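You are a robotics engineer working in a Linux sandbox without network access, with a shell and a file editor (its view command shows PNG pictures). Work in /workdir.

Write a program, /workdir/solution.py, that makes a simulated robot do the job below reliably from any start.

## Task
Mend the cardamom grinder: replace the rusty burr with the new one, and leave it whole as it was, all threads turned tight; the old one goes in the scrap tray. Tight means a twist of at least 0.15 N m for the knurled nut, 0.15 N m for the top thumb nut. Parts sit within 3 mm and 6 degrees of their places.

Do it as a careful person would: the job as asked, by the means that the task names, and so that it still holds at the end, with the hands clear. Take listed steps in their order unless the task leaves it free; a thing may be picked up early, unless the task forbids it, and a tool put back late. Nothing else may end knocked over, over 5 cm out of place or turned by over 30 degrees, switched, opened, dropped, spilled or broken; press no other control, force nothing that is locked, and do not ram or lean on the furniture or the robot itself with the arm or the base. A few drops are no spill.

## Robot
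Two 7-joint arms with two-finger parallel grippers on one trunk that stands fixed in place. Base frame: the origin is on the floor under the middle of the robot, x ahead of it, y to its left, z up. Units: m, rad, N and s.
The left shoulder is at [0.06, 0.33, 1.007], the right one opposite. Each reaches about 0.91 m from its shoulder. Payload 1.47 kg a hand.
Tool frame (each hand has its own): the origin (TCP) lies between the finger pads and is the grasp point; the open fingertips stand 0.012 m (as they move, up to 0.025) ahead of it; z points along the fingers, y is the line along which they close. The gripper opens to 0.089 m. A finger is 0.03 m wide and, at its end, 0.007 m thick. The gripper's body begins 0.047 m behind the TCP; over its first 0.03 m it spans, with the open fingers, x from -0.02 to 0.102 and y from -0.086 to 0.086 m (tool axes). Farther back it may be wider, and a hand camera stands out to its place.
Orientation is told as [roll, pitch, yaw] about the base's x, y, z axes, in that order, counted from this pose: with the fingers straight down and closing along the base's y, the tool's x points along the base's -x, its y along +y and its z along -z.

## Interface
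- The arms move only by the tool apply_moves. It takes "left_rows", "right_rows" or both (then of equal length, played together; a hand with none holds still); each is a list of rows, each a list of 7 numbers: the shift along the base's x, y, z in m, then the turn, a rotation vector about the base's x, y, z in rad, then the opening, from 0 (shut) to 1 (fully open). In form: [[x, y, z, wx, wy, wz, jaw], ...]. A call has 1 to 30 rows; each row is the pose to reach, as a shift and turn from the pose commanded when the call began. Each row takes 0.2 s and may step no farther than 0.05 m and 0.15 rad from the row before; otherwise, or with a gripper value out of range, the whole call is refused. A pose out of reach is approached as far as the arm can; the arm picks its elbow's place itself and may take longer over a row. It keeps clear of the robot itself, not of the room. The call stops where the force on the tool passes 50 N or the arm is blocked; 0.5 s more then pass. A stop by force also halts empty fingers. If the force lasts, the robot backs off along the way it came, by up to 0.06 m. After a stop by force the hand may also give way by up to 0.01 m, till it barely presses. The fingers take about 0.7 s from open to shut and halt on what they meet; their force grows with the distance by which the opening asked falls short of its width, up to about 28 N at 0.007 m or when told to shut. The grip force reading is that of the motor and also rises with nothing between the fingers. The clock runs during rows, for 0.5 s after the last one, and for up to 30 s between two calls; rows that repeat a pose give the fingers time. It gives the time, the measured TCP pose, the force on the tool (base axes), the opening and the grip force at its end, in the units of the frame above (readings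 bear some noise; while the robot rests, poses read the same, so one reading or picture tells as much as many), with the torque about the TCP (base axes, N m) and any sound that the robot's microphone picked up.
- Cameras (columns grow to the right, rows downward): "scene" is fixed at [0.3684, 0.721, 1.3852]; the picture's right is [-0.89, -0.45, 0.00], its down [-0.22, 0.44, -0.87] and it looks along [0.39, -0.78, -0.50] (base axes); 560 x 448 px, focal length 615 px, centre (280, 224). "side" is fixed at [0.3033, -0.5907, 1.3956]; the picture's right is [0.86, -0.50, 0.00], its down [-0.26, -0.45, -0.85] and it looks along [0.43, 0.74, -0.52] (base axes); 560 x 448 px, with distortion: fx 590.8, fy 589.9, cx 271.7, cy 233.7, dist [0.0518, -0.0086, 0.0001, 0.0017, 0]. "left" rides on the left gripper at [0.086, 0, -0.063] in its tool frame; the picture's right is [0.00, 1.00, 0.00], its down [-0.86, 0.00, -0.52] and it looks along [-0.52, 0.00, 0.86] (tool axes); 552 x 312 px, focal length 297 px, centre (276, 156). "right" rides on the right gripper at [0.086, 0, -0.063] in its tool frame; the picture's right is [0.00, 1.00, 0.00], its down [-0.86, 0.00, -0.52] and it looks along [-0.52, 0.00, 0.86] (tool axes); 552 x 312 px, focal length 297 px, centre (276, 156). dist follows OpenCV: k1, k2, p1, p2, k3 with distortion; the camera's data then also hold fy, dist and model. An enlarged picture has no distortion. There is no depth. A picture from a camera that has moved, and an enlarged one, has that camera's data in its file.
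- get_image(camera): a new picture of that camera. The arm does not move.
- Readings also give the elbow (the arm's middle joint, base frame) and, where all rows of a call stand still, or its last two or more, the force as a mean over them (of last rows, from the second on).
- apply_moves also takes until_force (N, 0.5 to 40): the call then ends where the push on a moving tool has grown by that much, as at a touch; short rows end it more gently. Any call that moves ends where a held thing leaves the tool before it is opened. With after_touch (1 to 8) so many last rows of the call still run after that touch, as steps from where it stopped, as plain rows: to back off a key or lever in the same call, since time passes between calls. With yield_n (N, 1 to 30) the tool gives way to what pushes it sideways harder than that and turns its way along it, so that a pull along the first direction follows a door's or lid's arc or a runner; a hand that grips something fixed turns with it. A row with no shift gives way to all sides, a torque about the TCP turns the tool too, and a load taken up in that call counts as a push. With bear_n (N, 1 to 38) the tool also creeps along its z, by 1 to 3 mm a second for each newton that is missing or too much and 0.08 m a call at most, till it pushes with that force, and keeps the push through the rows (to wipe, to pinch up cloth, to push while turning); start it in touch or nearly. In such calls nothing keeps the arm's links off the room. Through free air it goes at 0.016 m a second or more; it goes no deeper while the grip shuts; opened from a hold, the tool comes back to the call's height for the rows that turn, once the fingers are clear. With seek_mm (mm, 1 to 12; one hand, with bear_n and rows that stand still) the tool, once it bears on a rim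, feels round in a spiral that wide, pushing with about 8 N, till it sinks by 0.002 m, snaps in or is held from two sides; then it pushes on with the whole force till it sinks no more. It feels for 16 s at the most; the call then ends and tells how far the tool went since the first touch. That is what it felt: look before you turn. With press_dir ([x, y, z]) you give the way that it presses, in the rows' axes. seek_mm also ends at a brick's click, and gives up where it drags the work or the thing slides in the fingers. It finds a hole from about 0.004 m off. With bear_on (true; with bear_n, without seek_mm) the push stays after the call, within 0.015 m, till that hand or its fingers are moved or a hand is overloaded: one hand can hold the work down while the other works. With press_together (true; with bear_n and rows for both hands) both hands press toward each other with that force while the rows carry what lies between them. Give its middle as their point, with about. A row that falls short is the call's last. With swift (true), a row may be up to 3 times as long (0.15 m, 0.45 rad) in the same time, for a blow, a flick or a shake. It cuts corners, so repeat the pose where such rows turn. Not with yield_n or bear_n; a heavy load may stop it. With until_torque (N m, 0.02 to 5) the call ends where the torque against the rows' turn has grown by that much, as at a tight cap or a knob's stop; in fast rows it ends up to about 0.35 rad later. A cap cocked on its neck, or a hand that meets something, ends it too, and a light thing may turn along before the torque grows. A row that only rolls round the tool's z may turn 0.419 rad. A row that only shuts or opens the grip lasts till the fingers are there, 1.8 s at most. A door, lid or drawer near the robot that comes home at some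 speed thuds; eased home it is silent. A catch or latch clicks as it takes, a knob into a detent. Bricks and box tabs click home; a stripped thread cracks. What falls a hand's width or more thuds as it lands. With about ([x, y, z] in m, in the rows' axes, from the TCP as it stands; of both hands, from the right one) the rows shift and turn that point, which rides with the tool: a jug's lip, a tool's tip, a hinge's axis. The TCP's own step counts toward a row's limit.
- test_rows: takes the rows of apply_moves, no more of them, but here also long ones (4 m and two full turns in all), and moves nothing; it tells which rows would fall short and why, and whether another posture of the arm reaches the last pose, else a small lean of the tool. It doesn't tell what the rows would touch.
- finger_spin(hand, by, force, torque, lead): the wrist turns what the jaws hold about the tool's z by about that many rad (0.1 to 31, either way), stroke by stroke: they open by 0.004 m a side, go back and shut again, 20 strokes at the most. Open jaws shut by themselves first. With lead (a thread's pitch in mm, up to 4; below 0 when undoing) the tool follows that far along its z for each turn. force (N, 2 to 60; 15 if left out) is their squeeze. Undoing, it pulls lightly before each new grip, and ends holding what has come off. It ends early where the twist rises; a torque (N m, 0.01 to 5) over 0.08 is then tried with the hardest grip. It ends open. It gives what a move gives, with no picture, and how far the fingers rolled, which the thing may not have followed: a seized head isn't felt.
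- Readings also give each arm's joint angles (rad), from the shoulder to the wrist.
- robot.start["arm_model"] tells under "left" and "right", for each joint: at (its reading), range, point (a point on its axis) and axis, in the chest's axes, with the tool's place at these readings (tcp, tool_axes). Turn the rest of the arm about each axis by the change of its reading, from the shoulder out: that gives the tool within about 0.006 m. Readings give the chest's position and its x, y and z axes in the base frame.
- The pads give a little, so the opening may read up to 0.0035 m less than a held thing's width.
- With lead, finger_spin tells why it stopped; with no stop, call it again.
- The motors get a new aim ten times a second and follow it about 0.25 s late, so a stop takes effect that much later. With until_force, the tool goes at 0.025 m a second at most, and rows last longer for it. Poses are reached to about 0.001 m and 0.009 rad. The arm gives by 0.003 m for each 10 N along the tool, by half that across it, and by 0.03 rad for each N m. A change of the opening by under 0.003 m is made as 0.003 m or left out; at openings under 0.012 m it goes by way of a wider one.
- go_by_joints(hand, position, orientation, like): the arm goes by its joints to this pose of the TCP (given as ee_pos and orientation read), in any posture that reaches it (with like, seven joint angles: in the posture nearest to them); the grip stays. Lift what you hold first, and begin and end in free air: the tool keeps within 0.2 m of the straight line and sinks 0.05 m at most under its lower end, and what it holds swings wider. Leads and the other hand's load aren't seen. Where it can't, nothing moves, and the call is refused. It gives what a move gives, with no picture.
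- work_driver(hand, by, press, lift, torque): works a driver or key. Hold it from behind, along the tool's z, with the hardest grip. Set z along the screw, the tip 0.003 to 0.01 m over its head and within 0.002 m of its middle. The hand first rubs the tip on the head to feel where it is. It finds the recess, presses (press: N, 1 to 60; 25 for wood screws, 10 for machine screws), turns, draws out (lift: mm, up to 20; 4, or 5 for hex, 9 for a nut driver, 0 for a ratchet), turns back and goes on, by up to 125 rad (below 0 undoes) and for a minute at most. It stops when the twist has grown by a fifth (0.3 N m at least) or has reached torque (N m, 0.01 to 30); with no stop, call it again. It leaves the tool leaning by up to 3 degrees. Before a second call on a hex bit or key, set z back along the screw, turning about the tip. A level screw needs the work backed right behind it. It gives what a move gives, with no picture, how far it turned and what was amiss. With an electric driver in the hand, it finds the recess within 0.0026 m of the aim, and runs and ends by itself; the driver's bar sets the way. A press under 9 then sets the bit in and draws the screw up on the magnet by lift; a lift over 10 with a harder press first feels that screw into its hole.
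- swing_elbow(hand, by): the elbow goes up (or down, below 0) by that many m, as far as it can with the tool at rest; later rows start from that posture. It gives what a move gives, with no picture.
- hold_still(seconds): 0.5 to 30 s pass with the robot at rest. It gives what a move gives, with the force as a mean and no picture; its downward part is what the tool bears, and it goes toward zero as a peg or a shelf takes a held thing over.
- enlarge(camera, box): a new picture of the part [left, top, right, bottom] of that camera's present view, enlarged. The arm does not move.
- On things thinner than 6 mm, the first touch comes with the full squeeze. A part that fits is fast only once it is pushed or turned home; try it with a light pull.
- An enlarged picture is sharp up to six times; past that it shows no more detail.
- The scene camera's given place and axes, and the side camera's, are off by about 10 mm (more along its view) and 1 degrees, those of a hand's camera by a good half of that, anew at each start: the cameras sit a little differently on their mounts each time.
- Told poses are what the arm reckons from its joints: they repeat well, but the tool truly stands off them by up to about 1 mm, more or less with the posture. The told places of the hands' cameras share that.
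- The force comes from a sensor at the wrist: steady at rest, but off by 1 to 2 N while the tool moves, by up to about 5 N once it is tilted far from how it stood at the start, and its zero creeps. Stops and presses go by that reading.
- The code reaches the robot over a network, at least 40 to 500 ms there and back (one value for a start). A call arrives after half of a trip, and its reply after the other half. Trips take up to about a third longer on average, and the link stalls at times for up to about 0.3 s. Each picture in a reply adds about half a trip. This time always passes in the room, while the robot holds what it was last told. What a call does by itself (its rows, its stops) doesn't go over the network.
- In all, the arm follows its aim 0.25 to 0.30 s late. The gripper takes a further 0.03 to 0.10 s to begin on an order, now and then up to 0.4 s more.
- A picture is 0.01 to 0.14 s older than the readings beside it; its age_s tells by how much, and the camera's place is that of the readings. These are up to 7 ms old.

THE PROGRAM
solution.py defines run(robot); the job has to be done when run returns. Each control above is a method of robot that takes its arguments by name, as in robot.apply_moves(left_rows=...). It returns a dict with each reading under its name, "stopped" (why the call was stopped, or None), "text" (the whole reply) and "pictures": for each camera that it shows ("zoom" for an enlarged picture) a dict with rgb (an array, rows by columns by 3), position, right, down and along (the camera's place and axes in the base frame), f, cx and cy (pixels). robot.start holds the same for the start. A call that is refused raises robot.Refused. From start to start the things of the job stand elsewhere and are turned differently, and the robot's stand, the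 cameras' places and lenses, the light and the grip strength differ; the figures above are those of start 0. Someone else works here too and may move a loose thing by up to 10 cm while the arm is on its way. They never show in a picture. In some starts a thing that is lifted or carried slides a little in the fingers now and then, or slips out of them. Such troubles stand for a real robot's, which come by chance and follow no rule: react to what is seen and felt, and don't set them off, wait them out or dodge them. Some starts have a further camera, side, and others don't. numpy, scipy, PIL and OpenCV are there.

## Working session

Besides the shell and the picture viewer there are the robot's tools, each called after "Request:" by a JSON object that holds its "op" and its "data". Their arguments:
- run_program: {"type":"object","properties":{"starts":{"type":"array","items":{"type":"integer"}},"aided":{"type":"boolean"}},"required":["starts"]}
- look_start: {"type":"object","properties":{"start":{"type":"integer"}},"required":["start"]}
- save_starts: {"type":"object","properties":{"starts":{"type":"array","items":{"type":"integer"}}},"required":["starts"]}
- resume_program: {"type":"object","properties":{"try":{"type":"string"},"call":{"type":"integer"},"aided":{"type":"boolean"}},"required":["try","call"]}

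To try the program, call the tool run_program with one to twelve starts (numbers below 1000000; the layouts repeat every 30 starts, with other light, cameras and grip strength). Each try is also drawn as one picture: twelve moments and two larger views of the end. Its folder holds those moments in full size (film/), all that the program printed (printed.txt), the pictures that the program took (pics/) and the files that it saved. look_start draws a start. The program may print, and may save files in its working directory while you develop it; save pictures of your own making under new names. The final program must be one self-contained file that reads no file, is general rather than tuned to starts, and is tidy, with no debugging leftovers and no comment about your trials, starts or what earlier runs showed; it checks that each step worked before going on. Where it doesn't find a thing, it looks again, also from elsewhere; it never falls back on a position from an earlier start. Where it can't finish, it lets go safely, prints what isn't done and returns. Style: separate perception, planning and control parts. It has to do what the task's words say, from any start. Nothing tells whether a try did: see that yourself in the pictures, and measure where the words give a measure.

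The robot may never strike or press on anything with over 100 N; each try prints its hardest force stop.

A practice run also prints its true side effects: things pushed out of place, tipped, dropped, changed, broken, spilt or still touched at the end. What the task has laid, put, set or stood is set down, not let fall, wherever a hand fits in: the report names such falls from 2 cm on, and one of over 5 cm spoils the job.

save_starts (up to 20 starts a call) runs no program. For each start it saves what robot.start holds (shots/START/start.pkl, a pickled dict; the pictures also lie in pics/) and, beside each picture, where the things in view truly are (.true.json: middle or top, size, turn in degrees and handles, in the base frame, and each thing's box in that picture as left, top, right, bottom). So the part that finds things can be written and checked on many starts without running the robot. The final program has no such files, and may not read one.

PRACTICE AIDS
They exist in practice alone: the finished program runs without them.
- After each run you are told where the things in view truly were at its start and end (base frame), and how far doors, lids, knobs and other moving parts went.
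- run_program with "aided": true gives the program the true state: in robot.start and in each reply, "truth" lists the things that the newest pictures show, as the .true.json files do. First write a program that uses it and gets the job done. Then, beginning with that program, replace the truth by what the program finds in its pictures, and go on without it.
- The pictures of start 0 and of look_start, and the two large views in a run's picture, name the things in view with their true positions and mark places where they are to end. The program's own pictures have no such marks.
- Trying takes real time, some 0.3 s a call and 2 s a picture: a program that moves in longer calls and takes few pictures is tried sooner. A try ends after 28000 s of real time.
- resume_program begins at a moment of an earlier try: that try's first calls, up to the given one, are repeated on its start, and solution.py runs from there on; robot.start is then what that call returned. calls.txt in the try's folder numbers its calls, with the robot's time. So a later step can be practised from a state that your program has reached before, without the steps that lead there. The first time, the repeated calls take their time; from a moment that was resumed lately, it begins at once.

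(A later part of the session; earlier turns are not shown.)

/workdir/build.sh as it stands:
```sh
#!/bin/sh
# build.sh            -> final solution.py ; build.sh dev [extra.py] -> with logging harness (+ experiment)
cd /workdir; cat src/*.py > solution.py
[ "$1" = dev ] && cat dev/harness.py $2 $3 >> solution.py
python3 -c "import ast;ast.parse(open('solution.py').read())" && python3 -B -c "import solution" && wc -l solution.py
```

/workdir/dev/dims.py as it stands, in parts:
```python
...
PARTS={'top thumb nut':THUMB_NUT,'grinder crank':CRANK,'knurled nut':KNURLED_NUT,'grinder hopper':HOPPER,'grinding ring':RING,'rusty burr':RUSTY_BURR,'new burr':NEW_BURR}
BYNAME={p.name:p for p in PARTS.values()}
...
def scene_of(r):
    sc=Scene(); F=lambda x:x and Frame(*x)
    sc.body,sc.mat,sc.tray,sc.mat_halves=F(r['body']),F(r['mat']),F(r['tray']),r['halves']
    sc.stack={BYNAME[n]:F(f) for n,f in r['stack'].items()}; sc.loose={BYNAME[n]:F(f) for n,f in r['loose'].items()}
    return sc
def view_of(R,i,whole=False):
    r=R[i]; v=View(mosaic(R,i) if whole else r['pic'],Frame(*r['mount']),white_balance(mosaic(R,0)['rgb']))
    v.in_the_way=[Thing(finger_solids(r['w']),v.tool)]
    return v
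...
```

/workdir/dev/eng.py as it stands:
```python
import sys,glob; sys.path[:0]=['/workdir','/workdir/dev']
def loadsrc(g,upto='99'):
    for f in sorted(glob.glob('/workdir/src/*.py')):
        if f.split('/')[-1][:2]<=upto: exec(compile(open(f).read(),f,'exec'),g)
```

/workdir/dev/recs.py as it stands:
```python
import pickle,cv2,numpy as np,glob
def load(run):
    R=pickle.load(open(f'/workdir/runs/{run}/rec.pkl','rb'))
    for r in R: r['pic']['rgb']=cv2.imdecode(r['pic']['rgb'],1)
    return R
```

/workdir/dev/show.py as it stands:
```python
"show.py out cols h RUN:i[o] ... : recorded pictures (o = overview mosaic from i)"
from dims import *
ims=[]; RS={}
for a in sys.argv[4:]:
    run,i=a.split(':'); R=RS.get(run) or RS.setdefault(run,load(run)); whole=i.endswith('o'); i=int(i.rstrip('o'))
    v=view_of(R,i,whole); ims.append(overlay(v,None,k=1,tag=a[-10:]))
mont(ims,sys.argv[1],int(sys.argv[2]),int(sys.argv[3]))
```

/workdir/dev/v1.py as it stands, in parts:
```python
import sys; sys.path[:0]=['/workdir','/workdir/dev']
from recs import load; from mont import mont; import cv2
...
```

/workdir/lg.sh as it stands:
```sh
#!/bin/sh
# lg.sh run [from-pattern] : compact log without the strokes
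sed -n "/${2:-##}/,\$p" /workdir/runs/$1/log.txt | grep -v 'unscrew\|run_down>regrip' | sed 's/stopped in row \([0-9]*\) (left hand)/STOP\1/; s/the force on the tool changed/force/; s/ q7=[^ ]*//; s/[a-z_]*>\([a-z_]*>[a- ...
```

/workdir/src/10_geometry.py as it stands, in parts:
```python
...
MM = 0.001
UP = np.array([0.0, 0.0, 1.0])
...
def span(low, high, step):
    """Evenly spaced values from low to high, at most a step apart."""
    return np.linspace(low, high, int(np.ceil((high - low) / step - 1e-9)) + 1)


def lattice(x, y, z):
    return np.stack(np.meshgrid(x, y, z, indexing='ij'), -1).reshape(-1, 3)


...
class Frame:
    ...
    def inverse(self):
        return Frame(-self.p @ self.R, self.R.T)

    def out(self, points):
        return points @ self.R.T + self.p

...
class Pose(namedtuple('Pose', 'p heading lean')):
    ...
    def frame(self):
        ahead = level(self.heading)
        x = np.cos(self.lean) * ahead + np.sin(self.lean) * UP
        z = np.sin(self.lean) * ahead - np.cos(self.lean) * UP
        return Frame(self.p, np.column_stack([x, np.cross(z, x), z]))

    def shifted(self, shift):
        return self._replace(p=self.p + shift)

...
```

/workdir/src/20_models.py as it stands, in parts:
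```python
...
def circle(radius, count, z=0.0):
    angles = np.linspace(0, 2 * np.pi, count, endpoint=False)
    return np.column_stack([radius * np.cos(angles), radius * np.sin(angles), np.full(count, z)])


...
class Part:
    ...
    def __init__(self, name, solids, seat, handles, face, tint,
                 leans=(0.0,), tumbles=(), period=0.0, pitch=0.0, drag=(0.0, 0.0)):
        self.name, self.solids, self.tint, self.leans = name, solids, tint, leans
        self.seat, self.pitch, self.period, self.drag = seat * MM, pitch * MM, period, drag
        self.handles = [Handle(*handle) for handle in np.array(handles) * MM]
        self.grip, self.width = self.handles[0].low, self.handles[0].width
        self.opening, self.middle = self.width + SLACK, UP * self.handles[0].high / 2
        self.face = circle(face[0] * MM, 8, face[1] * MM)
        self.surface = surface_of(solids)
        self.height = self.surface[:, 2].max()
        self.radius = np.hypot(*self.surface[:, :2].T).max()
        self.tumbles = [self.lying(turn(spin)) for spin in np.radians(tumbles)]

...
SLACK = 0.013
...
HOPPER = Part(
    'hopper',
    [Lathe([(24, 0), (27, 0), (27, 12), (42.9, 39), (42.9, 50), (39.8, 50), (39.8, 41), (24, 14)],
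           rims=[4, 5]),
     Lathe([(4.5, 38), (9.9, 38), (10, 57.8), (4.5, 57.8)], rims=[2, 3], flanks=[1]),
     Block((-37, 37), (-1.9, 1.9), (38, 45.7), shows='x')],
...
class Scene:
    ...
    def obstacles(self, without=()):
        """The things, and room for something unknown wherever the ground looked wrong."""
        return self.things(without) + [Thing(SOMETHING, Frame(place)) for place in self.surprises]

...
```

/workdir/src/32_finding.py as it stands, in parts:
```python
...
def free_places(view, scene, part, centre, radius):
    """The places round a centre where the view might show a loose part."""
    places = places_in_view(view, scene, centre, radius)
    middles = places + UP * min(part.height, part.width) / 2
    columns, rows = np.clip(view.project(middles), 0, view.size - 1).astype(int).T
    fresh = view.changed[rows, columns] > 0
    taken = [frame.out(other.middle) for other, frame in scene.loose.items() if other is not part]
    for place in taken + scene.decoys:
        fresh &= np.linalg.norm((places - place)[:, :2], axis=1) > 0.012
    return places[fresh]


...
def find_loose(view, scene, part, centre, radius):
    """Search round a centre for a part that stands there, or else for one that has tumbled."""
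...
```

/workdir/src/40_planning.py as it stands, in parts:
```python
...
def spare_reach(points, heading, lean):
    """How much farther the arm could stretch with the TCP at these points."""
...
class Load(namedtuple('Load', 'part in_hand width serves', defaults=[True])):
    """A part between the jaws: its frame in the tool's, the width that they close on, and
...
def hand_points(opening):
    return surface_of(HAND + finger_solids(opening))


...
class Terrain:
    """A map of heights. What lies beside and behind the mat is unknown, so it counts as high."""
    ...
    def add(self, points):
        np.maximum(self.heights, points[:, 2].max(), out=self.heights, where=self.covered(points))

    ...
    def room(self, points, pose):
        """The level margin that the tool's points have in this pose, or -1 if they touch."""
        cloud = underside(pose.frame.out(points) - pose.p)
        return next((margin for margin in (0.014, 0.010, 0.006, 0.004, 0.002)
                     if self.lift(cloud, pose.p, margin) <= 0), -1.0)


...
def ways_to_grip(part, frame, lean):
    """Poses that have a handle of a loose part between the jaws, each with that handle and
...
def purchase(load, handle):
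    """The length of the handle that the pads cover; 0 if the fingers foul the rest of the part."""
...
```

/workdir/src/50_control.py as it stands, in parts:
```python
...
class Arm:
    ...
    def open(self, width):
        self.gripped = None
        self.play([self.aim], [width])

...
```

```bash
cd /workdir && cat src/40_planning.py
```

```text
# ======================================================================================
# Planning
# ======================================================================================

WRIST_RANGE = 2.85
HOVER = 0.070
OVER_SHAFT = SHAFT_TOP + 0.007
STRAIGHT_DOWN = 0.543
LEANS = (-0.3, 1.0)


def spare_reach(points, heading, lean):
    """How much farther the arm could stretch with the TCP at these points."""
    along = Pose(np.zeros(3), heading, lean).frame.R[:, 2]
    to_wrist = points - 0.247 * along - SHOULDER
    ahead = to_wrist @ along
    aside = np.sqrt((to_wrist ** 2).sum(-1) - ahead ** 2)
    return 0.6475 - np.hypot(ahead, aside - 0.076)


def within_reach(pose):
    """The pose, drawn towards the shoulder as far as it must be."""
    for _ in range(100):
        if spare_reach(*pose) >= 0:
            break
        pose = pose.shifted(-0.002 * level(azimuth(pose.p)))
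    return pose


def wrist_angle(heading, point):
    return wrap(heading - np.arctan2(point[..., 1] - SHOULDER[1], point[..., 0] - SHOULDER[0]))


def wrist_limit(lean):
    return WRIST_RANGE if abs(lean) < 0.25 else 1.75


def easiest(heading, point):
    """The heading, give or take full turns, that twists the wrist least."""
    return azimuth(point) + float(wrist_angle(heading, point))


def pinch(point, width, heading, lean):
    """The pose with the fingertips round an upright line, their lowest corners at this point."""
    tool = Pose(np.zeros(3), heading, lean).frame
    pad = tool.out(np.array([-0.013 * np.clip(lean / 0.5, -1, 1), 0.0, finger_reach(width)]))
    pad[2] = -finger_reach(width) * np.cos(lean) - FINGER_HALF * abs(np.sin(lean))
    return Pose(point - pad, heading, lean)


def grasp_pose(part, foot, heading, lean):
    """The pose to grip an upright part as the shaft needs it."""
    return pinch(foot + UP * part.grip, part.width, heading, lean)


class Load(namedtuple('Load', 'part in_hand width serves', defaults=[True])):
    """A part between the jaws: its frame in the tool's, the width that they close on, and
    whether this hold serves to put it on the shaft."""

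    @classmethod
    def usual(cls, part, lean):
        return cls(part, grasp_pose(part, np.zeros(3), 0.0, lean).frame.inverse(), part.width)

    @property
    def lean(self):
        """The lean that holds it about upright or, if the hand has none for that, on its side."""
        if abs(self.in_hand.R[1, 2]) > 0.7:
            return 0.15
        wanted = float(np.arctan2(self.in_hand.R[0, 2], -self.in_hand.R[2, 2]))
        if abs(wanted - np.clip(wanted, *LEANS)) > 0.6:
            wanted -= np.sign(wanted) * np.pi / 2
        return float(np.clip(wanted, *LEANS))

    @property
    def askew(self):
        """Its yaw from the tool's heading."""
        return (self.pose(np.zeros(3), 0.0).frame * self.in_hand).yaw if self.part.period else 0.0

    @property
    def points(self):
        return np.vstack([hand_points(self.width), self.in_hand.out(self.part.surface)])

    def pose(self, foot, heading):
        """The pose that has the part's foot there."""
        pose = Pose(np.zeros(3), heading, self.lean)
        return pose.shifted(foot - pose.frame.out(self.in_hand.p))

    def resting_pose(self, place, heading):
        """The pose in which the part, or else the hand, touches the ground at this place."""
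        pose = self.pose(place, heading)
        return pose.shifted(UP * (place[2] - pose.frame.out(self.points)[:, 2].min()))


def lookouts(middle):
    """Poses from which the camera looks straight down at the work, first from over its middle."""
    for x, y, height in ((-0.07, 0.0, 0.60), (0.06, 0.10, 0.42), (0.04, -0.12, 0.42),
                         (-0.10, 0.22, 0.45), (-0.10, -0.20, 0.45)):
        pose = Pose(np.zeros(3), 0.0, STRAIGHT_DOWN)
        yield within_reach(pose.shifted(middle + [x, y, height] - pose.frame.out(CAMERA_IN_TOOL.p)))


def calibration_poses(body):
    """Poses well over the grinder that see it with the hand turned every way."""
    heading = azimuth(body.p)
    upright = within_reach(Pose(body.p + UP * 0.235 - 0.02 * level(heading), heading, 0.0))
    return [Pose(body.p + UP * 0.245, heading, 0.75), upright,
            upright._replace(heading=heading + 2.1), upright._replace(heading=heading - 2.1)]


@lru_cache(maxsize=64)
def hand_points(opening):
    return surface_of(HAND + finger_solids(opening))


def underside(points):
    """The lowest of the points in each narrow upright column."""
    points = points[np.argsort(points[:, 2])]
    columns = np.floor(points[:, :2] / 0.005).astype(int) @ [1000, 1]
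    return points[np.unique(columns, return_index=True)[1]]


class Terrain:
    """A map of heights. What lies beside and behind the mat is unknown, so it counts as high."""
    CELL, CELLS = 0.002, 560

    def __init__(self, scene, things, known=0.05):
        self.corner = scene.mat.p[:2] - self.CELL * self.CELLS / 2
        self.top = scene.mat.p[2]
        self.heights = np.full((self.CELLS, self.CELLS), self.top + 0.19, np.float32)
        self.grown = {}
        corners = scene.mat.out(lattice([-1, 1], [-1, 1], [0]) * [*(scene.mat_halves + known), 0])
        self.heights[self.covered(np.vstack([corners, corners - [0.5, 0, 0]]))] = -np.inf
        self.heights[:self.cells(corners)[:, 0].min()] = -np.inf
        self.heights = np.maximum(self.heights, self.top - MAT_THICKNESS)
        self.add(scene.mat.out(lattice([-1, 1], [-1, 1], [0]) * [*scene.mat_halves, 0]))
        for thing in things:
            for solid in thing.solids:
                self.add(thing.frame.out(solid.surface))

    def cells(self, points):
        return np.clip(((points[..., :2] - self.corner) / self.CELL).astype(np.int32),
                       0, self.CELLS - 1)

    def covered(self, points):
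        mask = np.zeros(self.heights.shape, np.uint8)
        cv2.fillConvexPoly(mask, cv2.convexHull(self.cells(points)[:, ::-1].copy()), 1)
        return mask > 0

    def add(self, points):
        np.maximum(self.heights, points[:, 2].max(), out=self.heights, where=self.covered(points))

    def lift(self, cloud, places, margin):
        """How far the cloud of points must rise from each place to clear all by a level margin."""
        if margin not in self.grown:
            size = 2 * int(round(margin / self.CELL)) + 1
            disc = cv2.getStructuringElement(cv2.MORPH_ELLIPSE, (size, size))
            self.grown[margin] = cv2.dilate(self.heights, disc)
        cells = self.cells(places[..., None, :] + cloud)
        under = self.grown[margin][cells[..., 0], cells[..., 1]]
        return (under - cloud[:, 2]).max(-1) - places[..., 2]

    def room(self, points, pose):
        """The level margin that the tool's points have in this pose, or -1 if they touch."""
        cloud = underside(pose.frame.out(points) - pose.p)
        return next((margin for margin in (0.014, 0.010, 0.006, 0.004, 0.002)
                     if self.lift(cloud, pose.p, margin) <= 0), -1.0)


def plan_path(terrain, points, start, goal, margin, gap):
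    """Poses from start to goal that keep the tool's points clear, in one arch that is kept low."""
    stride = max(apart(start.p, goal.p), 0.08 * abs(goal.heading - start.heading),
                 0.15 * abs(goal.lean - start.lean))
    if stride < 0.004:
        return [goal]
    shares = span(0, 1, 0.008 / stride)
    poses = [start.towards(goal, s).at_height(min(start.p[2], goal.p[2])) for s in shares]
    for clearance in (gap, 0.0):
        lifts = [terrain.lift(pose.frame.out(points) - pose.p, pose.p, margin) for pose in poses]
        needed = np.array([pose.p[2] + max(0, lift + clearance) for pose, lift in zip(poses, lifts)]
                          + [start.p[2], goal.p[2]])
        where = np.array([*shares, 0, 1]) * stride
        heights = np.array([(needed - 3 * np.abs(where - here)).max() for here in where[:-2]])
        heights = np.minimum(np.maximum.accumulate(heights),
                             np.maximum.accumulate(heights[::-1])[::-1])
        poses = [within_reach(pose.at_height(z)) for pose, z in zip(poses, heights)]
    return poses + [goal]


def shaft_headings(scene, part, yaw):
    """Headings to hold a part on the shaft with; the jaws lie across a crank's arm or a bar."""
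    if not part.period:
        return [azimuth(scene.body.p)]
    turned = [easiest(yaw + angle, scene.body.p) for angle in np.arange(0, 6, part.period)]
    return turned if abs(turned[0] - azimuth(scene.body.p)) < 2.0 else turned[::-1]


def plan_shaft_grasp(scene, part, frame):
    """The grasp of a part on the shaft with which the arm can also lift it off."""
    grasps = [grasp_pose(part, frame.p, heading, lean) for lean in part.leans
              for heading in shaft_headings(scene, part, frame.yaw)]
    rise = UP * (scene.body.p[2] + OVER_SHAFT - frame.p[2])
    return max(grasps, key=lambda grasp: min(0.002, spare_reach(*grasp.shifted(rise))))


def plan_cranking(frame, knob, angle):
    """The poses that hold a crank's knob while it is turned by an angle."""
    frames = [frame.moved(spin=UP * angle * share) for share in span(0, 1, 0.05 / abs(angle))]
    points = [frame.out(np.array([knob.x, 0, knob.low + 0.004])) for frame in frames]
    twist = (wrist_angle(frame.yaw, points[0]) + np.pi / 2) % np.pi - np.pi / 2
    headings = azimuth(points[0]) + twist + np.linspace(0, angle, len(points))
    ways = [[pinch(point, knob.width, heading, lean) for point, heading in zip(points, headings)]
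            for lean in (0.0, 0.15, 0.3, 0.45)]
    return max(ways, key=lambda way: min(0.015, *(spare_reach(*pose) for pose in way)))


def holds_on(part, frame):
    """The handles of a loose part, each with the headings that suit it and points for the tips.

    A round part that lies on its side can also be gripped by its ends.
    """
    rising = frame.R[2, 2]
    for handle in part.handles:
        if abs(rising) > 0.9:
            point = frame.out(np.array([handle.x, 0, handle.low if rising > 0 else handle.high]))
            yield handle, frame.yaw + np.arange(-12, 12) * np.pi / 12, [point]
        else:
            line = lattice([handle.x], [0], span(handle.low - 0.012, handle.high + 0.012, 0.004))
            yield handle, part.bearing(frame) + np.array([0, np.pi]), frame.out(line) - UP * 0.012
    if abs(rising) < 0.3 and not part.period:
        yield (Handle(0.0, 0.0, part.height, part.height),
               part.bearing(frame) + np.array([-0.5, 0.5]) * np.pi,
               [frame.out(UP * part.height / 2) - UP * 0.008])


def ways_to_grip(part, frame, lean):
    """Poses that have a handle of a loose part between the jaws, each with that handle and
    with how far it is off the middle of the pads."""
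    ground = frame.out(part.surface)[:, 2].min()
    leans = {lean, -0.3, -0.15, 0.0, 0.15, 0.3, 0.45, 0.66, 0.85}
    for handle, headings, points in holds_on(part, frame):
        offsets = (0.0, -0.008, 0.008) if len(points) == 1 else (0.0,)
        for point, heading, any_lean, offset in product(points, headings, leans, offsets):
            twist = np.clip(wrist_angle(heading, point), -WRIST_RANGE, WRIST_RANGE)
            if abs(twist) <= wrist_limit(any_lean):
                heading = azimuth(point) + twist
                tips = np.array([*point[:2], max(point[2], ground + 1.5 * MM)])
                pose = pinch(tips + offset * level(heading), handle.width, heading, any_lean)
                yield pose, handle, offset


def purchase(load, handle):
    """The length of the handle that the pads cover; 0 if the fingers foul the rest of the part."""
    surface = load.in_hand.out(load.part.surface)
    for opening in (handle.width + 0.004, handle.width + SLACK):
        if any(solid.holds(surface).any() for solid in HAND + finger_solids(opening)):
            return 0.0
    x, _, z = load.in_hand.out(lattice([handle.x], [0], span(handle.low, handle.high, MM))).T
    return MM * np.count_nonzero((np.abs(x) < FINGER_HALF) & (z < finger_reach(handle.width)))


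Pick = namedtuple('Pick', 'pose handle serves')


def plan_pick(scene, part, lean):
    """The best grasp of a loose part: the usual one with this lean, if that can be had.

    Its heading is the part's yaw, if that serves, so that the part goes back as it came.
    """
    frame, choices = scene.loose[part], []
    for pose, handle, offset in ways_to_grip(part, frame, lean):
        load = Load(part, pose.frame.inverse() * frame, handle.width)
        covered = spare_reach(*pose.shifted(UP * 0.02)) > 0.002 and purchase(load, handle)
        if covered < 0.005:
            continue
        askew = abs(wrap(pose.heading - frame.yaw))
        usual = (handle is part.handles[0] and pose.lean == lean and frame.tilt < 0.2
                 and not offset and not (part.period and np.sin(askew) > 0.3))
        landing = load.resting_pose(np.zeros(3), 0.0).frame * load.in_hand
        fall = landing.out(part.surface)[:, 2].min()
        merit = (0.012 * usual + 0.5 * min(covered, 0.008) - 0.015 * landing.tilt - fall
                 - 0.001 * abs(pose.heading - azimuth(pose.p)) - 0.002 * askew * (frame.tilt < 0.2)
                 - 0.01 * np.sin(askew) * bool(part.period) - 0.002 * abs(pose.lean - lean)
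                 - 0.002 * (handle is not part.handles[0]) - 0.5 * abs(offset))
        choices.append((merit, Pick(pose, handle, usual)))
    for known in (0.05, 0.09, 0.15, 0.25):
        terrain = Terrain(scene, scene.obstacles(without=[part]), known)
        best_merit, best = -np.inf, None
        for merit, pick in sorted(choices, key=lambda choice: -choice[0]):
            if merit + 0.010 > best_merit:
                room = min(0.010, terrain.room(hand_points(pick.handle.width + SLACK), pick.pose))
                if room > 0 and merit + room > best_merit:
                    best_merit, best = merit + room, pick
        if best:
            return best
    return None


Spot = namedtuple('Spot', 'foot yaw')


def best_spot(terrain, loads, feet, costs, gap, margin, keep_clear=()):
    """The cheapest of these places that has room for the part, and for the hand in each hold."""
    best_cost, best = np.inf, None
    part = loads[0].part
    low = [cloud[cloud[:, 2] < feet[0, 2] + part.height + 0.005, :2] for cloud in keep_clear]
    for yaw in np.arange(-np.pi, np.pi, np.pi / 10):
        cost, hands = costs, []
        for load in loads:
            pose = load.resting_pose(np.zeros(3), yaw - load.askew)
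            twist = np.abs(wrist_angle(pose.heading, feet))
            easy = ((twist < wrist_limit(pose.lean) - 0.2)
                    & (spare_reach(feet + pose.p + UP * 0.05, pose.heading, pose.lean) > 0.006))
            cost = np.where(easy, cost + 0.02 * twist, np.inf)
            hands.append(underside(pose.frame.out(hand_points(load.width + SLACK))))
        shape = underside(Frame.upright(np.zeros(3), yaw).out(part.surface))
        fit = np.flatnonzero(cost < best_cost)
        for cloud, clearance in [(shape, gap)] + [(hand, margin) for hand in hands]:
            fit = fit[terrain.lift(cloud, feet[fit], clearance) <= 0.5 * MM]
        for index in fit[np.argsort(cost[fit])]:
            outline = (shape + feet[index])[:, None, :2]
            if all(np.all(np.linalg.norm(outline - cloud, axis=2) > margin) for cloud in low):
                best_cost, best = cost[index], Spot(feet[index], yaw)
                break
    return best


def parking_costs(scene, part, feet):
    """Near the grinder is good. The limit of reach is bad, and so is the table's brink,
    above all for the nuts, which roll if they fall."""
    far = np.maximum(0, np.linalg.norm((feet - SHOULDER)[:, :2], axis=1) - 0.66)
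    brink = np.maximum(0, scene.mat.p[0] - feet[:, 0])
    return (np.linalg.norm(feet - scene.body.p, axis=1) + 0.5 * far
            + (2.0 if part.pitch else 0.5) * brink)


def plan_parking(scene, held, leans):
    """A spot on the mat for the held part, which leaves room for the others that leans lists.

    At each spot the hand, with that part's lean, is clear of the parts that come off earlier.
    """
    feet = scene.mat.out(lattice(*(span(-h, h, 0.01) for h in scene.mat_halves), [0.0]))
    stripped = copy(scene)
    stripped.stack = {}
    pick = NEW_BURR in scene.loose and plan_pick(stripped, NEW_BURR, NEW_BURR.leans[0])
    for_burr = [underside(pick.pose.frame.out(hand_points(NEW_BURR.opening)))] if pick else []
    orders = (sorted(leans, key=lambda part: -part.seat),
              sorted(leans, key=lambda part: -part.width - part.radius))
    spacings = (0.030, 0.014), (0.022, 0.010), (0.014, 0.008), (0.008, 0.004)
    for (gap, margin), order in product(spacings, orders):
        spots, taken = {}, {}
        for part in order:
            gone = [other for other in leans if other.seat >= part.seat]
            parked = [Thing(other.solids, Frame.upright(*spots[other]))
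                      for other in spots if other in gone]
            keep_clear = for_burr + [taken[other] for other in spots if other not in gone]
            terrain = Terrain(scene, scene.obstacles(without=gone) + parked)
            inner = feet[scene.on_mat(feet, gap + min(part.radius, 0.03))]
            loads = [held] * (part is held.part) + [Load.usual(part, leans[part])]
            spot = spots[part] = best_spot(terrain, loads, inner, parking_costs(scene, part, inner),
                                           gap, margin, keep_clear)
            if spot is None:
                break
            taken[part] = underside(loads[-1].pose(*spot).frame.out(loads[-1].points))
        else:
            return spots[held.part]
    return None


def plan_scrapping(scene, held):
    """A spot for the held part in the tray."""
    across = span(-0.024, 0.024, 0.006)
    feet = scene.tray.out(lattice(across, across, [TRAY_FLOOR]))
    costs = 3 * np.linalg.norm(feet - scene.tray.p, axis=1)
    terrain = Terrain(scene, scene.obstacles())
    spots = (best_spot(terrain, [held], feet, costs, 0.008, margin) for margin in (0.010, 0.004))
    return next((spot for spot in spots if spot), None)
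```

```bash
cd /workdir && sed -n 1,110p src/10_geometry.py; cat dev/ed.py
```

```text
"""Mend the cardamom grinder: take it apart, scrap the rusty burr, build it up round the new one.

The left arm does the work and its hand camera does the seeing. The file has five parts:
geometry and the models of the things, perception, planning, control, and the job itself.
Units are m, rad, N and s, except in the tables of shapes, which are in mm.
"""
from collections import namedtuple
from copy import copy
from functools import lru_cache
from itertools import product

import cv2
import numpy as np
from scipy.optimize import least_squares
from scipy.spatial.transform import Rotation

# ======================================================================================
# Geometry
# ======================================================================================

MM = 0.001
UP = np.array([0.0, 0.0, 1.0])


def wrap(angle):
    return (angle + np.pi) % (2 * np.pi) - np.pi


def level(angle):
    """The level unit vector with this heading."""
    return np.array([np.cos(angle), np.sin(angle), 0.0])


def turn(vector):
    """The rotation matrix of a rotation vector."""
    return Rotation.from_rotvec(vector).as_matrix()


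def span(low, high, step):
    """Evenly spaced values from low to high, at most a step apart."""
    return np.linspace(low, high, int(np.ceil((high - low) / step - 1e-9)) + 1)


def lattice(x, y, z):
    return np.stack(np.meshgrid(x, y, z, indexing='ij'), -1).reshape(-1, 3)


def apart(a, b):
    """The level distance between two points."""
    return float(np.hypot(a[0] - b[0], a[1] - b[1]))


class Frame:
    """A place and orientation. Frames chain with *, the outer one first."""

    def __init__(self, p=(0.0, 0.0, 0.0), R=np.eye(3)):
        self.p, self.R = np.array(p, float), np.array(R, float)

    @classmethod
    def upright(cls, p, yaw=0.0):
        return cls(p, turn(UP * yaw))

    def __mul__(self, inner):
        return Frame(self.out(inner.p), self.R @ inner.R)

    def inverse(self):
        return Frame(-self.p @ self.R, self.R.T)

    def out(self, points):
        return points @ self.R.T + self.p

    def into(self, points):
        return (points - self.p) @ self.R

    def moved(self, shift=(0.0, 0.0, 0.0), spin=(0.0, 0.0, 0.0)):
        """This frame shifted, and turned about its own origin, both in outer axes."""
        return Frame(self.p + shift, turn(spin) @ self.R)

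    @property
    def yaw(self):
        return float(np.arctan2(self.R[1, 0], self.R[0, 0]))

    @property
    def tilt(self):
        return float(np.arccos(np.clip(self.R[2, 2], -1, 1)))


class Pose(namedtuple('Pose', 'p heading lean')):
    """A pose of the tool whose jaws close along a level line.

    The camera stands out towards the heading; with a lean the fingers point that way too.
    """

    @property
    def frame(self):
        ahead = level(self.heading)
        x = np.cos(self.lean) * ahead + np.sin(self.lean) * UP
        z = np.sin(self.lean) * ahead - np.cos(self.lean) * UP
        return Frame(self.p, np.column_stack([x, np.cross(z, x), z]))

    def shifted(self, shift):
        return self._replace(p=self.p + shift)

    def at_height(self, z):
        return self.shifted(UP * (z - self.p[2]))

    def towards(self, other, share):
        return Pose(*(a + (b - a) * share for a, b in zip(self, other)))


import re
def sub(p,a,b,n=1):
    p='/workdir/'+p; s=open(p).read()
    assert s.count(a)>=1,('NOT FOUND',p,a[:60])
    assert n==0 or s.count(a)==n,('COUNT',s.count(a),p,a[:60])
    open(p,'w').write(s.replace(a,b))
def redef(p,name,new,indent=''):
    "replace the def/class `name` (at this indent) by new text"
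    p='/workdir/'+p; L=open(p).read().split('\n')
    i=[k for k,l in enumerate(L) if re.match(indent+r'(def|class) '+name+r'\b',l)]; assert len(i)==1,(name,i); i=i[0]
    j=i+1
    while j<len(L) and (not L[j].strip() or len(L[j])-len(L[j].lstrip())>len(indent)): j+=1
    while not L[j-1].strip(): j-=1
    if not new.strip():
        while j<len(L) and not L[j].strip(): j+=1
    L[i:j]=new.strip('\n').split('\n') if new.strip() else []; open(p,'w').write('\n'.join(L))
def meth(p,name,new): redef(p,name,new,'    ')
G,M,E,F,P,C,J=['src/%s.py'%n for n in ('10_geometry','20_models','30_edges','32_finding','40_planning','50_control','60_job')]
```

```bash
cd /workdir && python3 - <<'E'
import sys; sys.path.insert(0,'/workdir/dev'); from ed import *
sub(M,"""        self.face = circle(face[0] * MM, 8, face[1] * MM)
""","""        self.spine = self.middle + lattice(span(0, self.handles[-1].x, 0.01), [0], [0])
        self.face = circle(face[0] * MM, 8, face[1] * MM)
""")
sub(F,"""    taken = [frame.out(other.middle) for other, frame in scene.loose.items() if other is not part]
""","""    taken = [point for other, frame in scene.loose.items() if other is not part
             for point in frame.out(other.spine)]
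""")
E
cd dev && time python3 t_drop.py 034_start137 all
```

```text
start137 33o crank sup 0.95 n 95 ev 4.4 e [ 0. -1. -1.] tilt 0/0 0.3s
start137 37 crank sup 0.97 n 87 ev 4.3 e [-0. -1. -1.] tilt 0/0 0.2s
start137 51o rusty burr sup 0.98 n 59 ev 3.7 e [-0. -0.  0.] tilt 0/0 0.2s
start137 55 rusty burr sup 1.00 n 59 ev 3.8 e [ 0. -0.  0.] tilt 0/0 0.1s
start137 60o new burr sup 1.00 n 59 ev 3.8 e [-0. -1.  0.] tilt 0/0 0.2s
start137 64 new burr sup 1.00 n 59 ev 3.8 e [ 0. -0.  0.] tilt 0/0 0.1s
start137 75o knurled nut sup 0.97 n 94 ev 4.5 e [-0. -2. -1.] tilt 0/0 0.2s
start137 79 knurled nut sup 0.95 n 92 ev 4.3 e [-0. -1. -1.] tilt 0/0 0.1s
start137 81o knurled nut sup 0.80 n 60 ev 2.3 e [ 0. -1. -1.] tilt 0/0 0.5s
start137 85 knurled nut sup 0.39 n 31 ev -0.6 e [   5. -237.  -57.] tilt 90/0 0.2s
real	0m4.462s
user	0m5.106s
sys	0m0.364s
```

```bash
cd /workdir && for s in 146 147 150 151 144 148; do echo "== $s"; ./lg.sh 034_start$s '.' 150 | grep 'pic\|^Trouble\|LOST\|out of sight' | tail -48 | grep -v overviews | tail -6;  ./lg.sh 034_start$s '.' 150 | grep 'pic.*overviews' | tail -20 | head -1; done
```

```text
== 146
111 pic36 remove>park>set_down>sight_loose
113 pic37 remove>take_off>sight_on_shaft
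 pick (array([.558 .011 .787]) np.float64(-.16) .66 .018000000000000002 True)
Trouble with the hopper: it left the fingers.
121 pic38 recover>sight_on_shaft
The hopper is out of sight or out of reach.
148 pic59 find>remove>pick_up>survey>overviews
== 147
The hopper is out of sight or out of reach.
 pick (array([.541 .072 .861]) np.float64(-.02) .85 .02 False)
208 t=403.4 pick_up>travel r9 p=[.5416 .0725 .9126] F=[-.5 -.3 1.0] Mz=.03 w=.0331 cpu=7.1
209 pic107 find>remove>pick_up>sight_loose
211 pic108 find>remove>pick_up>survey>overviews
== 150
Trouble with the hopper: it left the fingers.
259 pic76 recover>sight_on_shaft
 pick None
The hopper is out of sight or out of reach.
291 pic101 find>remove>pick_up>survey>overviews
== 151
128 pic54 remove>park>set_down
133 pic55 remove>park>set_down>sight_loose
135 pic56 remove>take_off>sight_on_shaft
 pick (array([.785 .069 .785]) np.float64(.35) .66 .018000000000000002 True)
141 pic57 remove>park>set_down
146 pic58 remove>park>set_down>sight_loose
148 pic59 find>remove>pick_up>survey>overviews
== 144
160 pic53 recover>sight_on_shaft
162 pic54 remove>take_off>sight_on_shaft
Trouble with the hopper: the fingers met something.
168 pic55 recover>sight_on_shaft
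170 pic56 remove>take_off>sight_on_shaft
Trouble with the hopper: the fingers met something.
26 pic16 get_bearings>overviews
== 148
144 pic62 recover>sight_on_shaft
146 pic63 remove>take_off>sight_on_shaft
Trouble with the knurled nut: the fingers met something.
152 pic64 recover>sight_on_shaft
154 pic65 remove>take_off>sight_on_shaft
Trouble with the knurled nut: the fingers met something.
68 pic30 recover>survey>overviews
```

```bash
cd /workdir/dev && python3 show.py /workdir/m.png 3 250 034_start146:38 034_start146:39o 034_start147:107 034_start147:108o 034_start150:76 034_start150:77o 034_start151:59o 034_start144:56 034_start148:65
```

```text
(no output)
```

View /workdir/m.png

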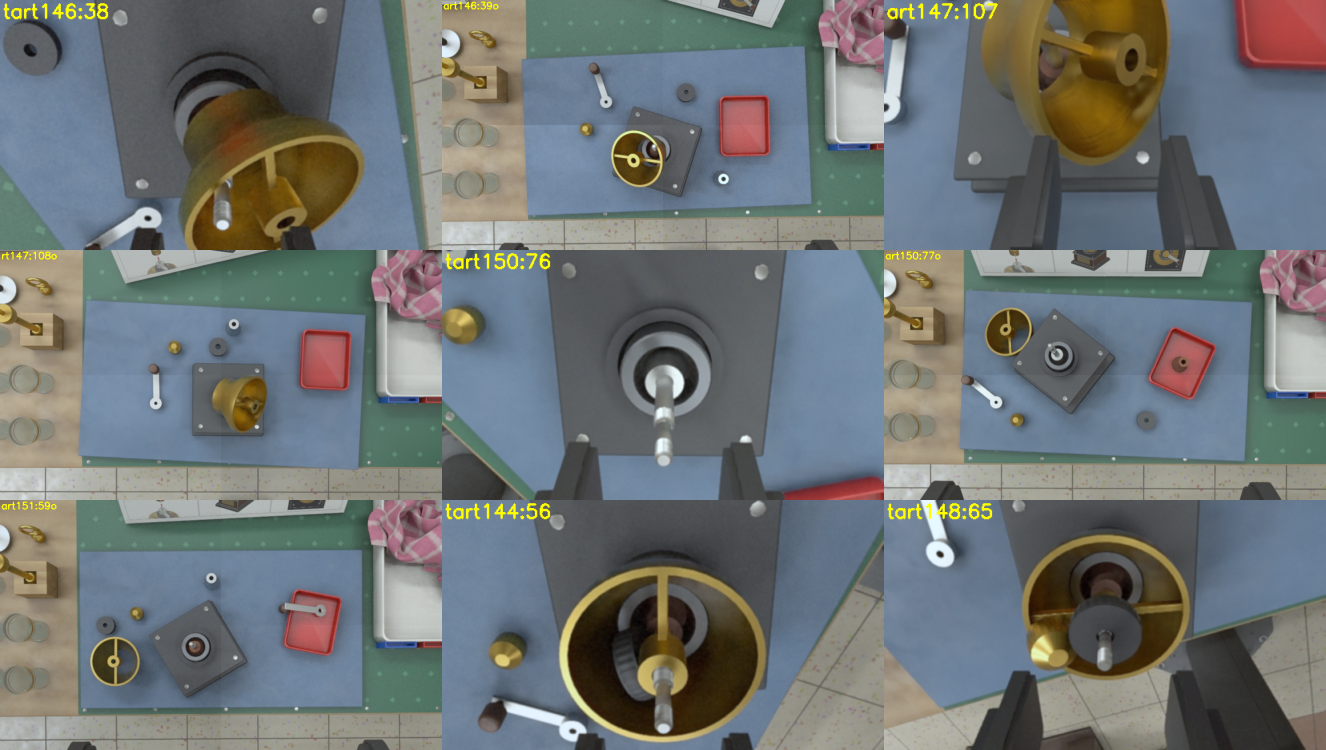

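```bash
cd /workdir/dev && ./../lg.sh 034_start150 '.' 170 | grep -A22 '^259 pic76' | grep -v pic; cat > /tmp/t.py <<'E'
from dims import *
R=load('034_start150'); r=R[80]; sc=scene_of(r); v=view_of(R,77,True); print(r['T']['grinder hopper'], sc.body.p)
f=find_loose(v,sc,HOPPER,sc.mat.p,.42); print(f.frame.p,np.degrees(f.frame.yaw),np.degrees(f.frame.tilt),f.support,f.count)
sc.loose[HOPPER]=fr=f.frame
t=Terrain(sc,sc.obstacles(without=[HOPPER]),.25)
for pose,h,off in ways_to_grip(HOPPER,fr,0.):
    l=Load(HOPPER,pose.frame.inverse()*fr,h.width); pu=purchase(l,h)
    if pu>0.004 and off==0: print(np.round([h.low,pose.heading,pose.lean,spare_reach(*pose.shifted(UP*.02)),pu,t.room(hand_points(h.width+SLACK),pose)],3).tolist())
E
cp /tmp/t.py t_tmp.py; python3 t_tmp.py | head -50
```

```text
 track sup=.88 n=276
 track sup=.15 n=231
 track sup=.16 n=201
 ~ body e=[-.2 2.2 -.8] yaw=-127.7/-128.0 tilt=.1/0 
260 t=538.4 overviews>travel r12 p=[.5941 .0606 1.2377] F=[-.5 -.3 .7] Mz=-.04 w=.0884 
 track sup=.77 n=575
 track sup=.97 n=87
 track sup=.93 n=96
 track sup=.86 n=93
 track sup=.97 n=59
 find_loose sup=.62 n=191
 ~ body e=[-.6 2.1 -.6] yaw=-127.7/-128.0 tilt=.0/0 
265 t=547.8 overviews>travel r1 p=[.5939 .0611 1.239] F=[.0 -.4 .8] Mz=-.03 w=.0884 cpu=5.5
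{'name': 'grinder hopper', 'centre': [0.771, 0.223, 0.772], 'size': [0.086, 0.086, 0.058], 'yaw': -174.0, 'tilt': 14, 'foot_top_z': [0.729, 0.815]} [0.73 0.14 0.74]
[ 0.72 -0.07  0.77] 62.28072798836004 71.51886103980928 0.6073298429319371 191
[0.04, -0.484, 0.0, -0.106, 0.012, 0.014]
[0.04, -0.484, 0.3, -0.035, 0.006, 0.014]
[0.04, -0.484, 0.15, -0.069, 0.009, 0.014]
[0.04, -0.484, 0.0, -0.109, 0.008, 0.014]
[0.04, -0.484, -0.15, -0.148, 0.012, 0.014]
[0.04, -0.484, -0.3, -0.187, 0.009, 0.014]
[0.04, -0.484, 0.15, -0.073, 0.005, 0.014]
[0.04, -0.484, -0.15, -0.151, 0.008, 0.014]
[0.04, -0.484, -0.3, -0.19, 0.005, 0.014]
[0.047, -0.484, 0.0, -0.106, 0.012, 0.014]
[0.047, -0.484, 0.3, -0.034, 0.006, 0.014]
[0.047, -0.484, 0.15, -0.069, 0.009, 0.014]
[0.047, -0.484, 0.0, -0.109, 0.008, 0.014]
[0.047, -0.484, -0.15, -0.148, 0.012, 0.014]
[0.047, -0.484, -0.3, -0.187, 0.009, 0.014]
[0.047, -0.484, 0.15, -0.073, 0.005, 0.014]
[0.047, -0.484, -0.15, -0.151, 0.008, 0.014]
[0.047, -0.484, -0.3, -0.19, 0.005, 0.014]
[0.0, -0.484, 0.3, 0.035, 0.008, -1.0]
[0.0, -0.484, 0.15, 0.002, 0.006, -1.0]
[0.0, -0.484, 0.45, 0.065, 0.011, -1.0]
[0.0, -0.484, 0.66, 0.102, 0.011, -1.0]
[0.0, -0.484, 0.0, -0.038, 0.008, -1.0]
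[0.0, -0.484, -0.15, -0.075, 0.007, -1.0]
[0.0, -0.484, 0.3, 0.032, 0.012, -1.0]
[0.0, -0.484, 0.15, -0.002, 0.01, -1.0]
[0.0, -0.484, 0.45, 0.061, 0.013, -1.0]
[0.0, -0.484, 0.66, 0.098, 0.013, -1.0]
[0.0, -0.484, 0.85, 0.12, 0.006, -1.0]
[0.0, -0.484, 0.0, -0.042, 0.012, -1.0]
[0.0, -0.484, -0.15, -0.079, 0.011, -1.0]
[0.0, -0.484, 0.3, 0.028, 0.013, -1.0]
[0.0, -0.484, 0.15, -0.006, 0.013, -1.0]
[0.0, -0.484, 0.45, 0.058, 0.013, -1.0]
[0.0, -0.484, 0.66, 0.095, 0.013, -1.0]
[0.0, -0.484, 0.85, 0.117, 0.01, -1.0]
[0.0, -0.484, 0.0, -0.045, 0.013, -1.0]
[0.0, -0.484, -0.15, -0.083, 0.013, -1.0]
[0.0, -0.484, 0.15, -0.01, 0.013, -1.0]
[0.0, -0.484, 0.85, 0.113, 0.013, -1.0]
```

```bash
cd /workdir/dev && cat > t_tmp.py <<'E'
from dims import *
import re,glob,os
NAME={v:k for k,v in PARTS.items()}
for d in sorted(glob.glob('/workdir/runs/0[23]*')):
    run=os.path.basename(d)
    try: L=open(d+'/log.txt').read().split('\n')
    except: continue
    if not any('out of sight' in l or 'again and again' in l for l in L): continue
    R=load(run); last=0; seen=set()
    for l in L:
        m=re.match(r'\d+ pic(\d+) ',l)
        if m: last=int(m[1])
        m=re.match(r'The (.*) is out of sight',l)
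        if m and m[1] not in seen:
            seen.add(m[1])
            n=NAME[BYNAME[m[1]]]
            for i in range(last,max(0,last-25),-1):
                if n in R[i]['T']:
                    t=R[i]['T'][n]; b=R[i]['body'][0]
                    print(run,last,m[1],np.round(np.array(t['centre'])-b,3).tolist(),'tilt',t['tilt'], L[-2][:50] if L[-1]=='' else L[-1][:50]); break
            else: print(run,last,m[1],'no truth')
E
python3 t_tmp.py
```

```text
027_start107 49 thumb nut [-0.133, -0.209, -0.725] tilt 180 Not done: scrap the rusty burr, fit the new burr, 
028_start113 39 hopper [0.067, 0.147, 0.03] tilt 0 Not done: fit the hopper, fit the knurled nut, fit
030_start114 67 hopper [-0.048, 0.081, 0.037] tilt 69 Not done: scrap the rusty burr, fit the new burr, 
030_start117 85 hopper [-0.046, -0.147, 0.03] tilt 180 Not done: fit the hopper, fit the knurled nut, fit
030_start125 67 hopper [-0.203, -0.048, 0.031] tilt 86 Not done: scrap the rusty burr, fit the new burr, 
033_start132 52 crank [0.006, 0.118, 0.011] tilt 90 Not done: scrap the rusty burr, fit the new burr, 
033_start132 78 hopper [-0.754, 0.197, -5.396] tilt 180 Not done: scrap the rusty burr, fit the new burr, 
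033_start133 55 thumb nut [0.017, 0.107, 0.012] tilt 139 Not done: scrap the rusty burr, fit the new burr, 
033_start134 49 crank [0.024, -0.157, 0.015] tilt 90 Not done: scrap the rusty burr, fit the new burr, 
033_start137 57 crank [0.026, -0.11, 0.011] tilt 90 Not done: scrap the rusty burr, fit the new burr, 
033_start139 49 thumb nut [-0.012, 0.019, 0.114] tilt 88 Not done: scrap the rusty burr, fit the new burr, 
033_start140 52 rusty burr [0.039, -0.087, 0.011] tilt 100 Not done: scrap the rusty burr, fit the new burr, 
034_start139 49 thumb nut [-0.016, 0.01, 0.105] tilt 125 Not done: scrap the rusty burr, fit the new burr, 
034_start144 43 knurled nut [0.007, 0.016, 0.107] tilt 97 Not done: scrap the rusty burr, fit the new burr, 
034_start145 87 crank [0.026, -0.128, 0.03] tilt 23 The grinder is mended.
034_start146 58 hopper [-0.012, 0.02, 0.109] tilt 27 Not done: scrap the rusty burr, fit the new burr, 
034_start147 43 knurled nut [0.101, 0.018, 0.005] tilt 180 Not done: scrap the rusty burr, fit the new burr, 
034_start147 86 hopper [-0.006, -0.014, 0.138] tilt 55 Not done: scrap the rusty burr, fit the new burr, 
034_start148 49 thumb nut [0.0, 0.032, 0.137] tilt 15 Not done: scrap the rusty burr, fit the new burr, 
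034_start150 100 hopper [0.045, 0.084, 0.036] tilt 14 Not done: fit the hopper, fit the knurled nut, fit
034_start151 52 crank [0.072, -0.192, 0.01] tilt 168 Not done: scrap the rusty burr, fit the new burr, 
```

```bash
cd /workdir && cat src/30_edges.py
```

```text
# ======================================================================================
# Perception
# ======================================================================================

class View:
    """A picture of the hand camera; mount is the camera's true frame within its told one.

    in_the_way lists the things that ride with the camera: the fingers and what they hold.
    """

    def __init__(self, picture, mount, gains=1.0):
        axes = np.column_stack([picture['right'], picture['down'], picture['along']])
        self.told = Frame(picture['position'], axes)
        self.camera = self.told * mount
        self.f, self.centre = picture['f'], np.array([picture['cx'], picture['cy']]) - 0.5
        self.rgb = cv2.GaussianBlur(np.float32(picture['rgb'] * gains), (0, 0), 0.8)
        self.size = np.array(self.rgb.shape[1::-1])
        self.gx = cv2.Sobel(self.rgb, -1, 1, 0) / 8
        self.gy = cv2.Sobel(self.rgb, -1, 0, 1) / 8
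        xx, yy = (self.gx ** 2).sum(2), (self.gy ** 2).sum(2)
        self.grain = 0.2 + float(np.sqrt(np.percentile(xx + yy, 35)))
        doubled = np.dstack([xx - yy, 2 * (self.gx * self.gy).sum(2)])
        doubled /= (xx + yy + (3 * self.grain) ** 2)[..., None]
        self.edge_field = cv2.GaussianBlur(doubled, (0, 0), 1.0)
        self.tool = self.told * CAMERA_IN_TOOL.inverse()
        self.in_the_way = []
        self.changed = np.ones(self.rgb.shape[:2], np.float32)

    def compare(self, earlier, z):
        """Mark what has changed since an earlier overview from the same place.

        Each quarter of an overview has an exposure of its own.
        """
        corners = np.float32(lattice([0, 1], [0, 1], [0])[:, :2] * self.size)
        then = np.float32(earlier.project(self.on_plane(corners, z)))
        before = cv2.warpPerspective(earlier.rgb, cv2.getPerspectiveTransform(then, corners),
                                     tuple(self.size), borderMode=cv2.BORDER_REPLICATE)
        now, before, near = np.log(self.rgb + 15), np.log(before + 15), np.ones((5, 5))
        exposures = np.median((now - before).reshape(2, -1, 2, self.size[0] // 2, 3), (1, 3))
        now -= cv2.resize(exposures, tuple(self.size), interpolation=cv2.INTER_NEAREST)
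        excess = np.maximum(now - cv2.dilate(before, near), cv2.erode(before, near) - now).max(2)
        changed = cv2.morphologyEx(np.float32(excess > 0.12), cv2.MORPH_OPEN, near)
        self.changed = cv2.dilate(changed, near)

    def erase(self, point, radius):
        """Blot out what shows round a point, so that whatever shows there later counts as new."""
        centre = tuple(int(pixel) for pixel in self.project(point))
        cv2.circle(self.rgb, centre, int(radius / self.pixel_size(point)), (0, 0, 0), -1)

    def project(self, points):
        local = self.camera.into(points)
        return self.centre + self.f * local[..., :2] / np.maximum(local[..., 2:], 1e-3)

    def on_plane(self, pixels, z):
        """Where the rays through these pixels meet the level plane at height z."""
        flat = (np.asarray(pixels, float) - self.centre) / self.f
        rays = np.concatenate([flat, np.ones_like(flat[..., :1])], -1) @ self.camera.R.T
        return self.camera.p + rays * ((z - self.camera.p[2]) / rays[..., 2:])

    def shows(self, pixels):
        return np.all((pixels > 2) & (pixels < self.size - 3), -1)

    def pixel_size(self, point):
        """The length that one pixel covers at this point."""
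        return self.camera.into(point)[2] / self.f

    def normals(self, points, tangents):
        """The directions across these edges in the picture."""
        along = self.project(points + 1e-4 * tangents) - self.project(points)
        along /= np.linalg.norm(along, axis=1, keepdims=True) + 1e-12
        return np.column_stack([along[:, 1], -along[:, 0]])


def sample(image, pixels):
    """The image's values at a two-dimensional array of pixels; zero outside it."""
    return cv2.remap(image, pixels.astype(np.float32), None, cv2.INTER_LINEAR)


def hidden(points, eye, things):
    """Which points have one of the things between them and the eye."""
    covered = np.zeros(len(points), bool)
    for thing in things:
        start = thing.frame.into(points)
        ray = thing.frame.into(eye) - start + 1e-9
        for solid in thing.solids:
            a, b = (solid.low - start) / ray, (solid.high - start) / ray
            enter = np.maximum(np.minimum(a, b).max(1), 0.008)
            leave = np.minimum(np.maximum(a, b).min(1), 1.0)
            crossing = np.flatnonzero((leave > enter) & ~covered)
            shares = np.linspace(enter[crossing], leave[crossing], 40).T[..., None]
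            covered[crossing] = solid.holds(
                start[crossing, None] + shares * ray[crossing, None]).any(1)
    return covered


def visible_edges(view, things, others=()):
    """Points and directions of the things' edges that neither they nor the others hide.

    A part that has tumbled is known by its outline alone.
    """
    eye, tumbled = view.camera.p, things[0].frame.tilt > 0.8
    edges = [(thing.frame.out(points), tangents @ thing.frame.R.T)
             for thing in things for solid in thing.solids
             for points, tangents in solid.edges(thing.frame.into(eye), every=tumbled)]
    points, tangents = (np.vstack(column) for column in zip(*edges))
    seen = ~hidden(points, eye, [*things, *others, *view.in_the_way])
    if tumbled:
        rays = points - eye
        aside = np.cross(rays / np.linalg.norm(rays, axis=1, keepdims=True), tangents)
        left, right = (hidden(points + 0.3 * rays + shift * aside, eye, things)
                       for shift in (-2 * MM, 2 * MM))
        seen &= (left != right) & (np.linalg.norm(aside, axis=1) > 0.6)
    return points[seen], tangents[seen]


def edge_scores(view, points, tangents, shifts):
    """How well the picture bears out the edges at each shift, from -1 to 1."""
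    if len(points) == 0:
        return np.zeros(len(shifts))
    nx, ny = view.normals(points, tangents).T
    wanted = np.column_stack([nx * nx - ny * ny, 2 * nx * ny]).astype(np.float32)
    scores = [(sample(view.edge_field, view.project(some[:, None] + points)) * wanted).sum((1, 2))
              for some in np.array_split(shifts, 1 + len(shifts) // 2000)]
    return np.concatenate(scores) / len(points)


def nearest_edges(view, points, tangents, reach):
    """For each edge point the way across it, how many pixels that way the picture has an edge
    that runs alike, and whether it has one within reach."""
    normals = view.normals(points, tangents)
    steps = np.arange(-np.ceil(reach) - 1, np.ceil(reach) + 1.1, 0.5)
    pixels = view.project(points)[:, None] + steps[:, None] * normals[:, None]
    gx, gy = sample(view.gx, pixels), sample(view.gy, pixels)
    nx, ny = normals.T[..., None, None]
    across = np.linalg.norm(gx * nx + gy * ny, axis=2)
    along = np.linalg.norm(gy * nx - gx * ny, axis=2)
    before, here, after = across[:, :-2], across[:, 1:-1], across[:, 2:]
    distinct = (here > 2 * view.grain) & (here > 1.8 * along[:, 1:-1])
    peak = distinct & (here >= before) & (here > after)
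    merit = peak * np.sqrt(here) * np.exp(-(steps[1:-1] / reach) ** 2)
    rows, best = np.arange(len(points)), merit.argmax(1)
    before, here, after = before[rows, best], here[rows, best], after[rows, best]
    sharpness = np.maximum(2 * here - before - after, 1e-6)
    offsets = steps[best + 1] + 0.25 * (after - before) / sharpness
    return normals, offsets, peak[rows, best] & (np.abs(offsets) < reach)


Fit = namedtuple('Fit', 'frame support count')


def refine(view, build, frame, spread, others=()):
    """Fit the things that build(frame) gives to the picture's edges.

    spread tells how far the frame may be off, along and about the base's axes. The fit's
    support is the share of the edges in sight that the picture bears out, count their number.
    """
    stiffness = np.diag(1 / np.maximum(spread, 1e-6) ** 2)
    change = np.zeros(6)
    fitted = frame
    for reaches in ((5.0, 4.0, 3.0), (2.5, 2.0, 2.0)):
        points, tangents = visible_edges(view, build(fitted), others)
        inside = view.shows(view.project(points))
        own_points, own_tangents = fitted.into(points[inside]), tangents[inside] @ fitted.R
        if inside.sum() < 8:
            return Fit(frame, 0.0, 0)
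        for reach in reaches:
            points = fitted.out(own_points)
            normals, offsets, found = nearest_edges(view, points, own_tangents @ fitted.R.T, reach)
            local = view.camera.into(points)
            pull = np.column_stack([normals, -(normals * local[:, :2]).sum(1) / local[:, 2]])
            pull = pull * view.f / local[:, 2:] @ view.camera.R.T
            slope = np.hstack([pull, np.cross(points - fitted.p, pull)])
            step = np.zeros(6)
            for scale in (0.6 * reach, 0.4 * reach, 0.3 * reach):
                weighted = slope.T * (0.5 * found / (1 + ((offsets - slope @ step) / scale) ** 2))
                step = np.linalg.solve(weighted @ slope + stiffness,
                                       weighted @ offsets - stiffness @ change)
            change += step
            fitted = frame.moved(change[:3], change[3:])
    agree = found & (np.abs(offsets - slope @ step) < 1.3)
    return Fit(fitted, float(agree.mean()), len(agree))
```

```bash
cd /workdir && ./build.sh && grep -n 'truth\|harness\|INJ\|open(\|pickle\|TODO\|debug' solution.py | grep -v 'arm.open\|self.open\|def open'; awk 'length>100' solution.py | wc -l
```

```text
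2209 solution.py
0
```

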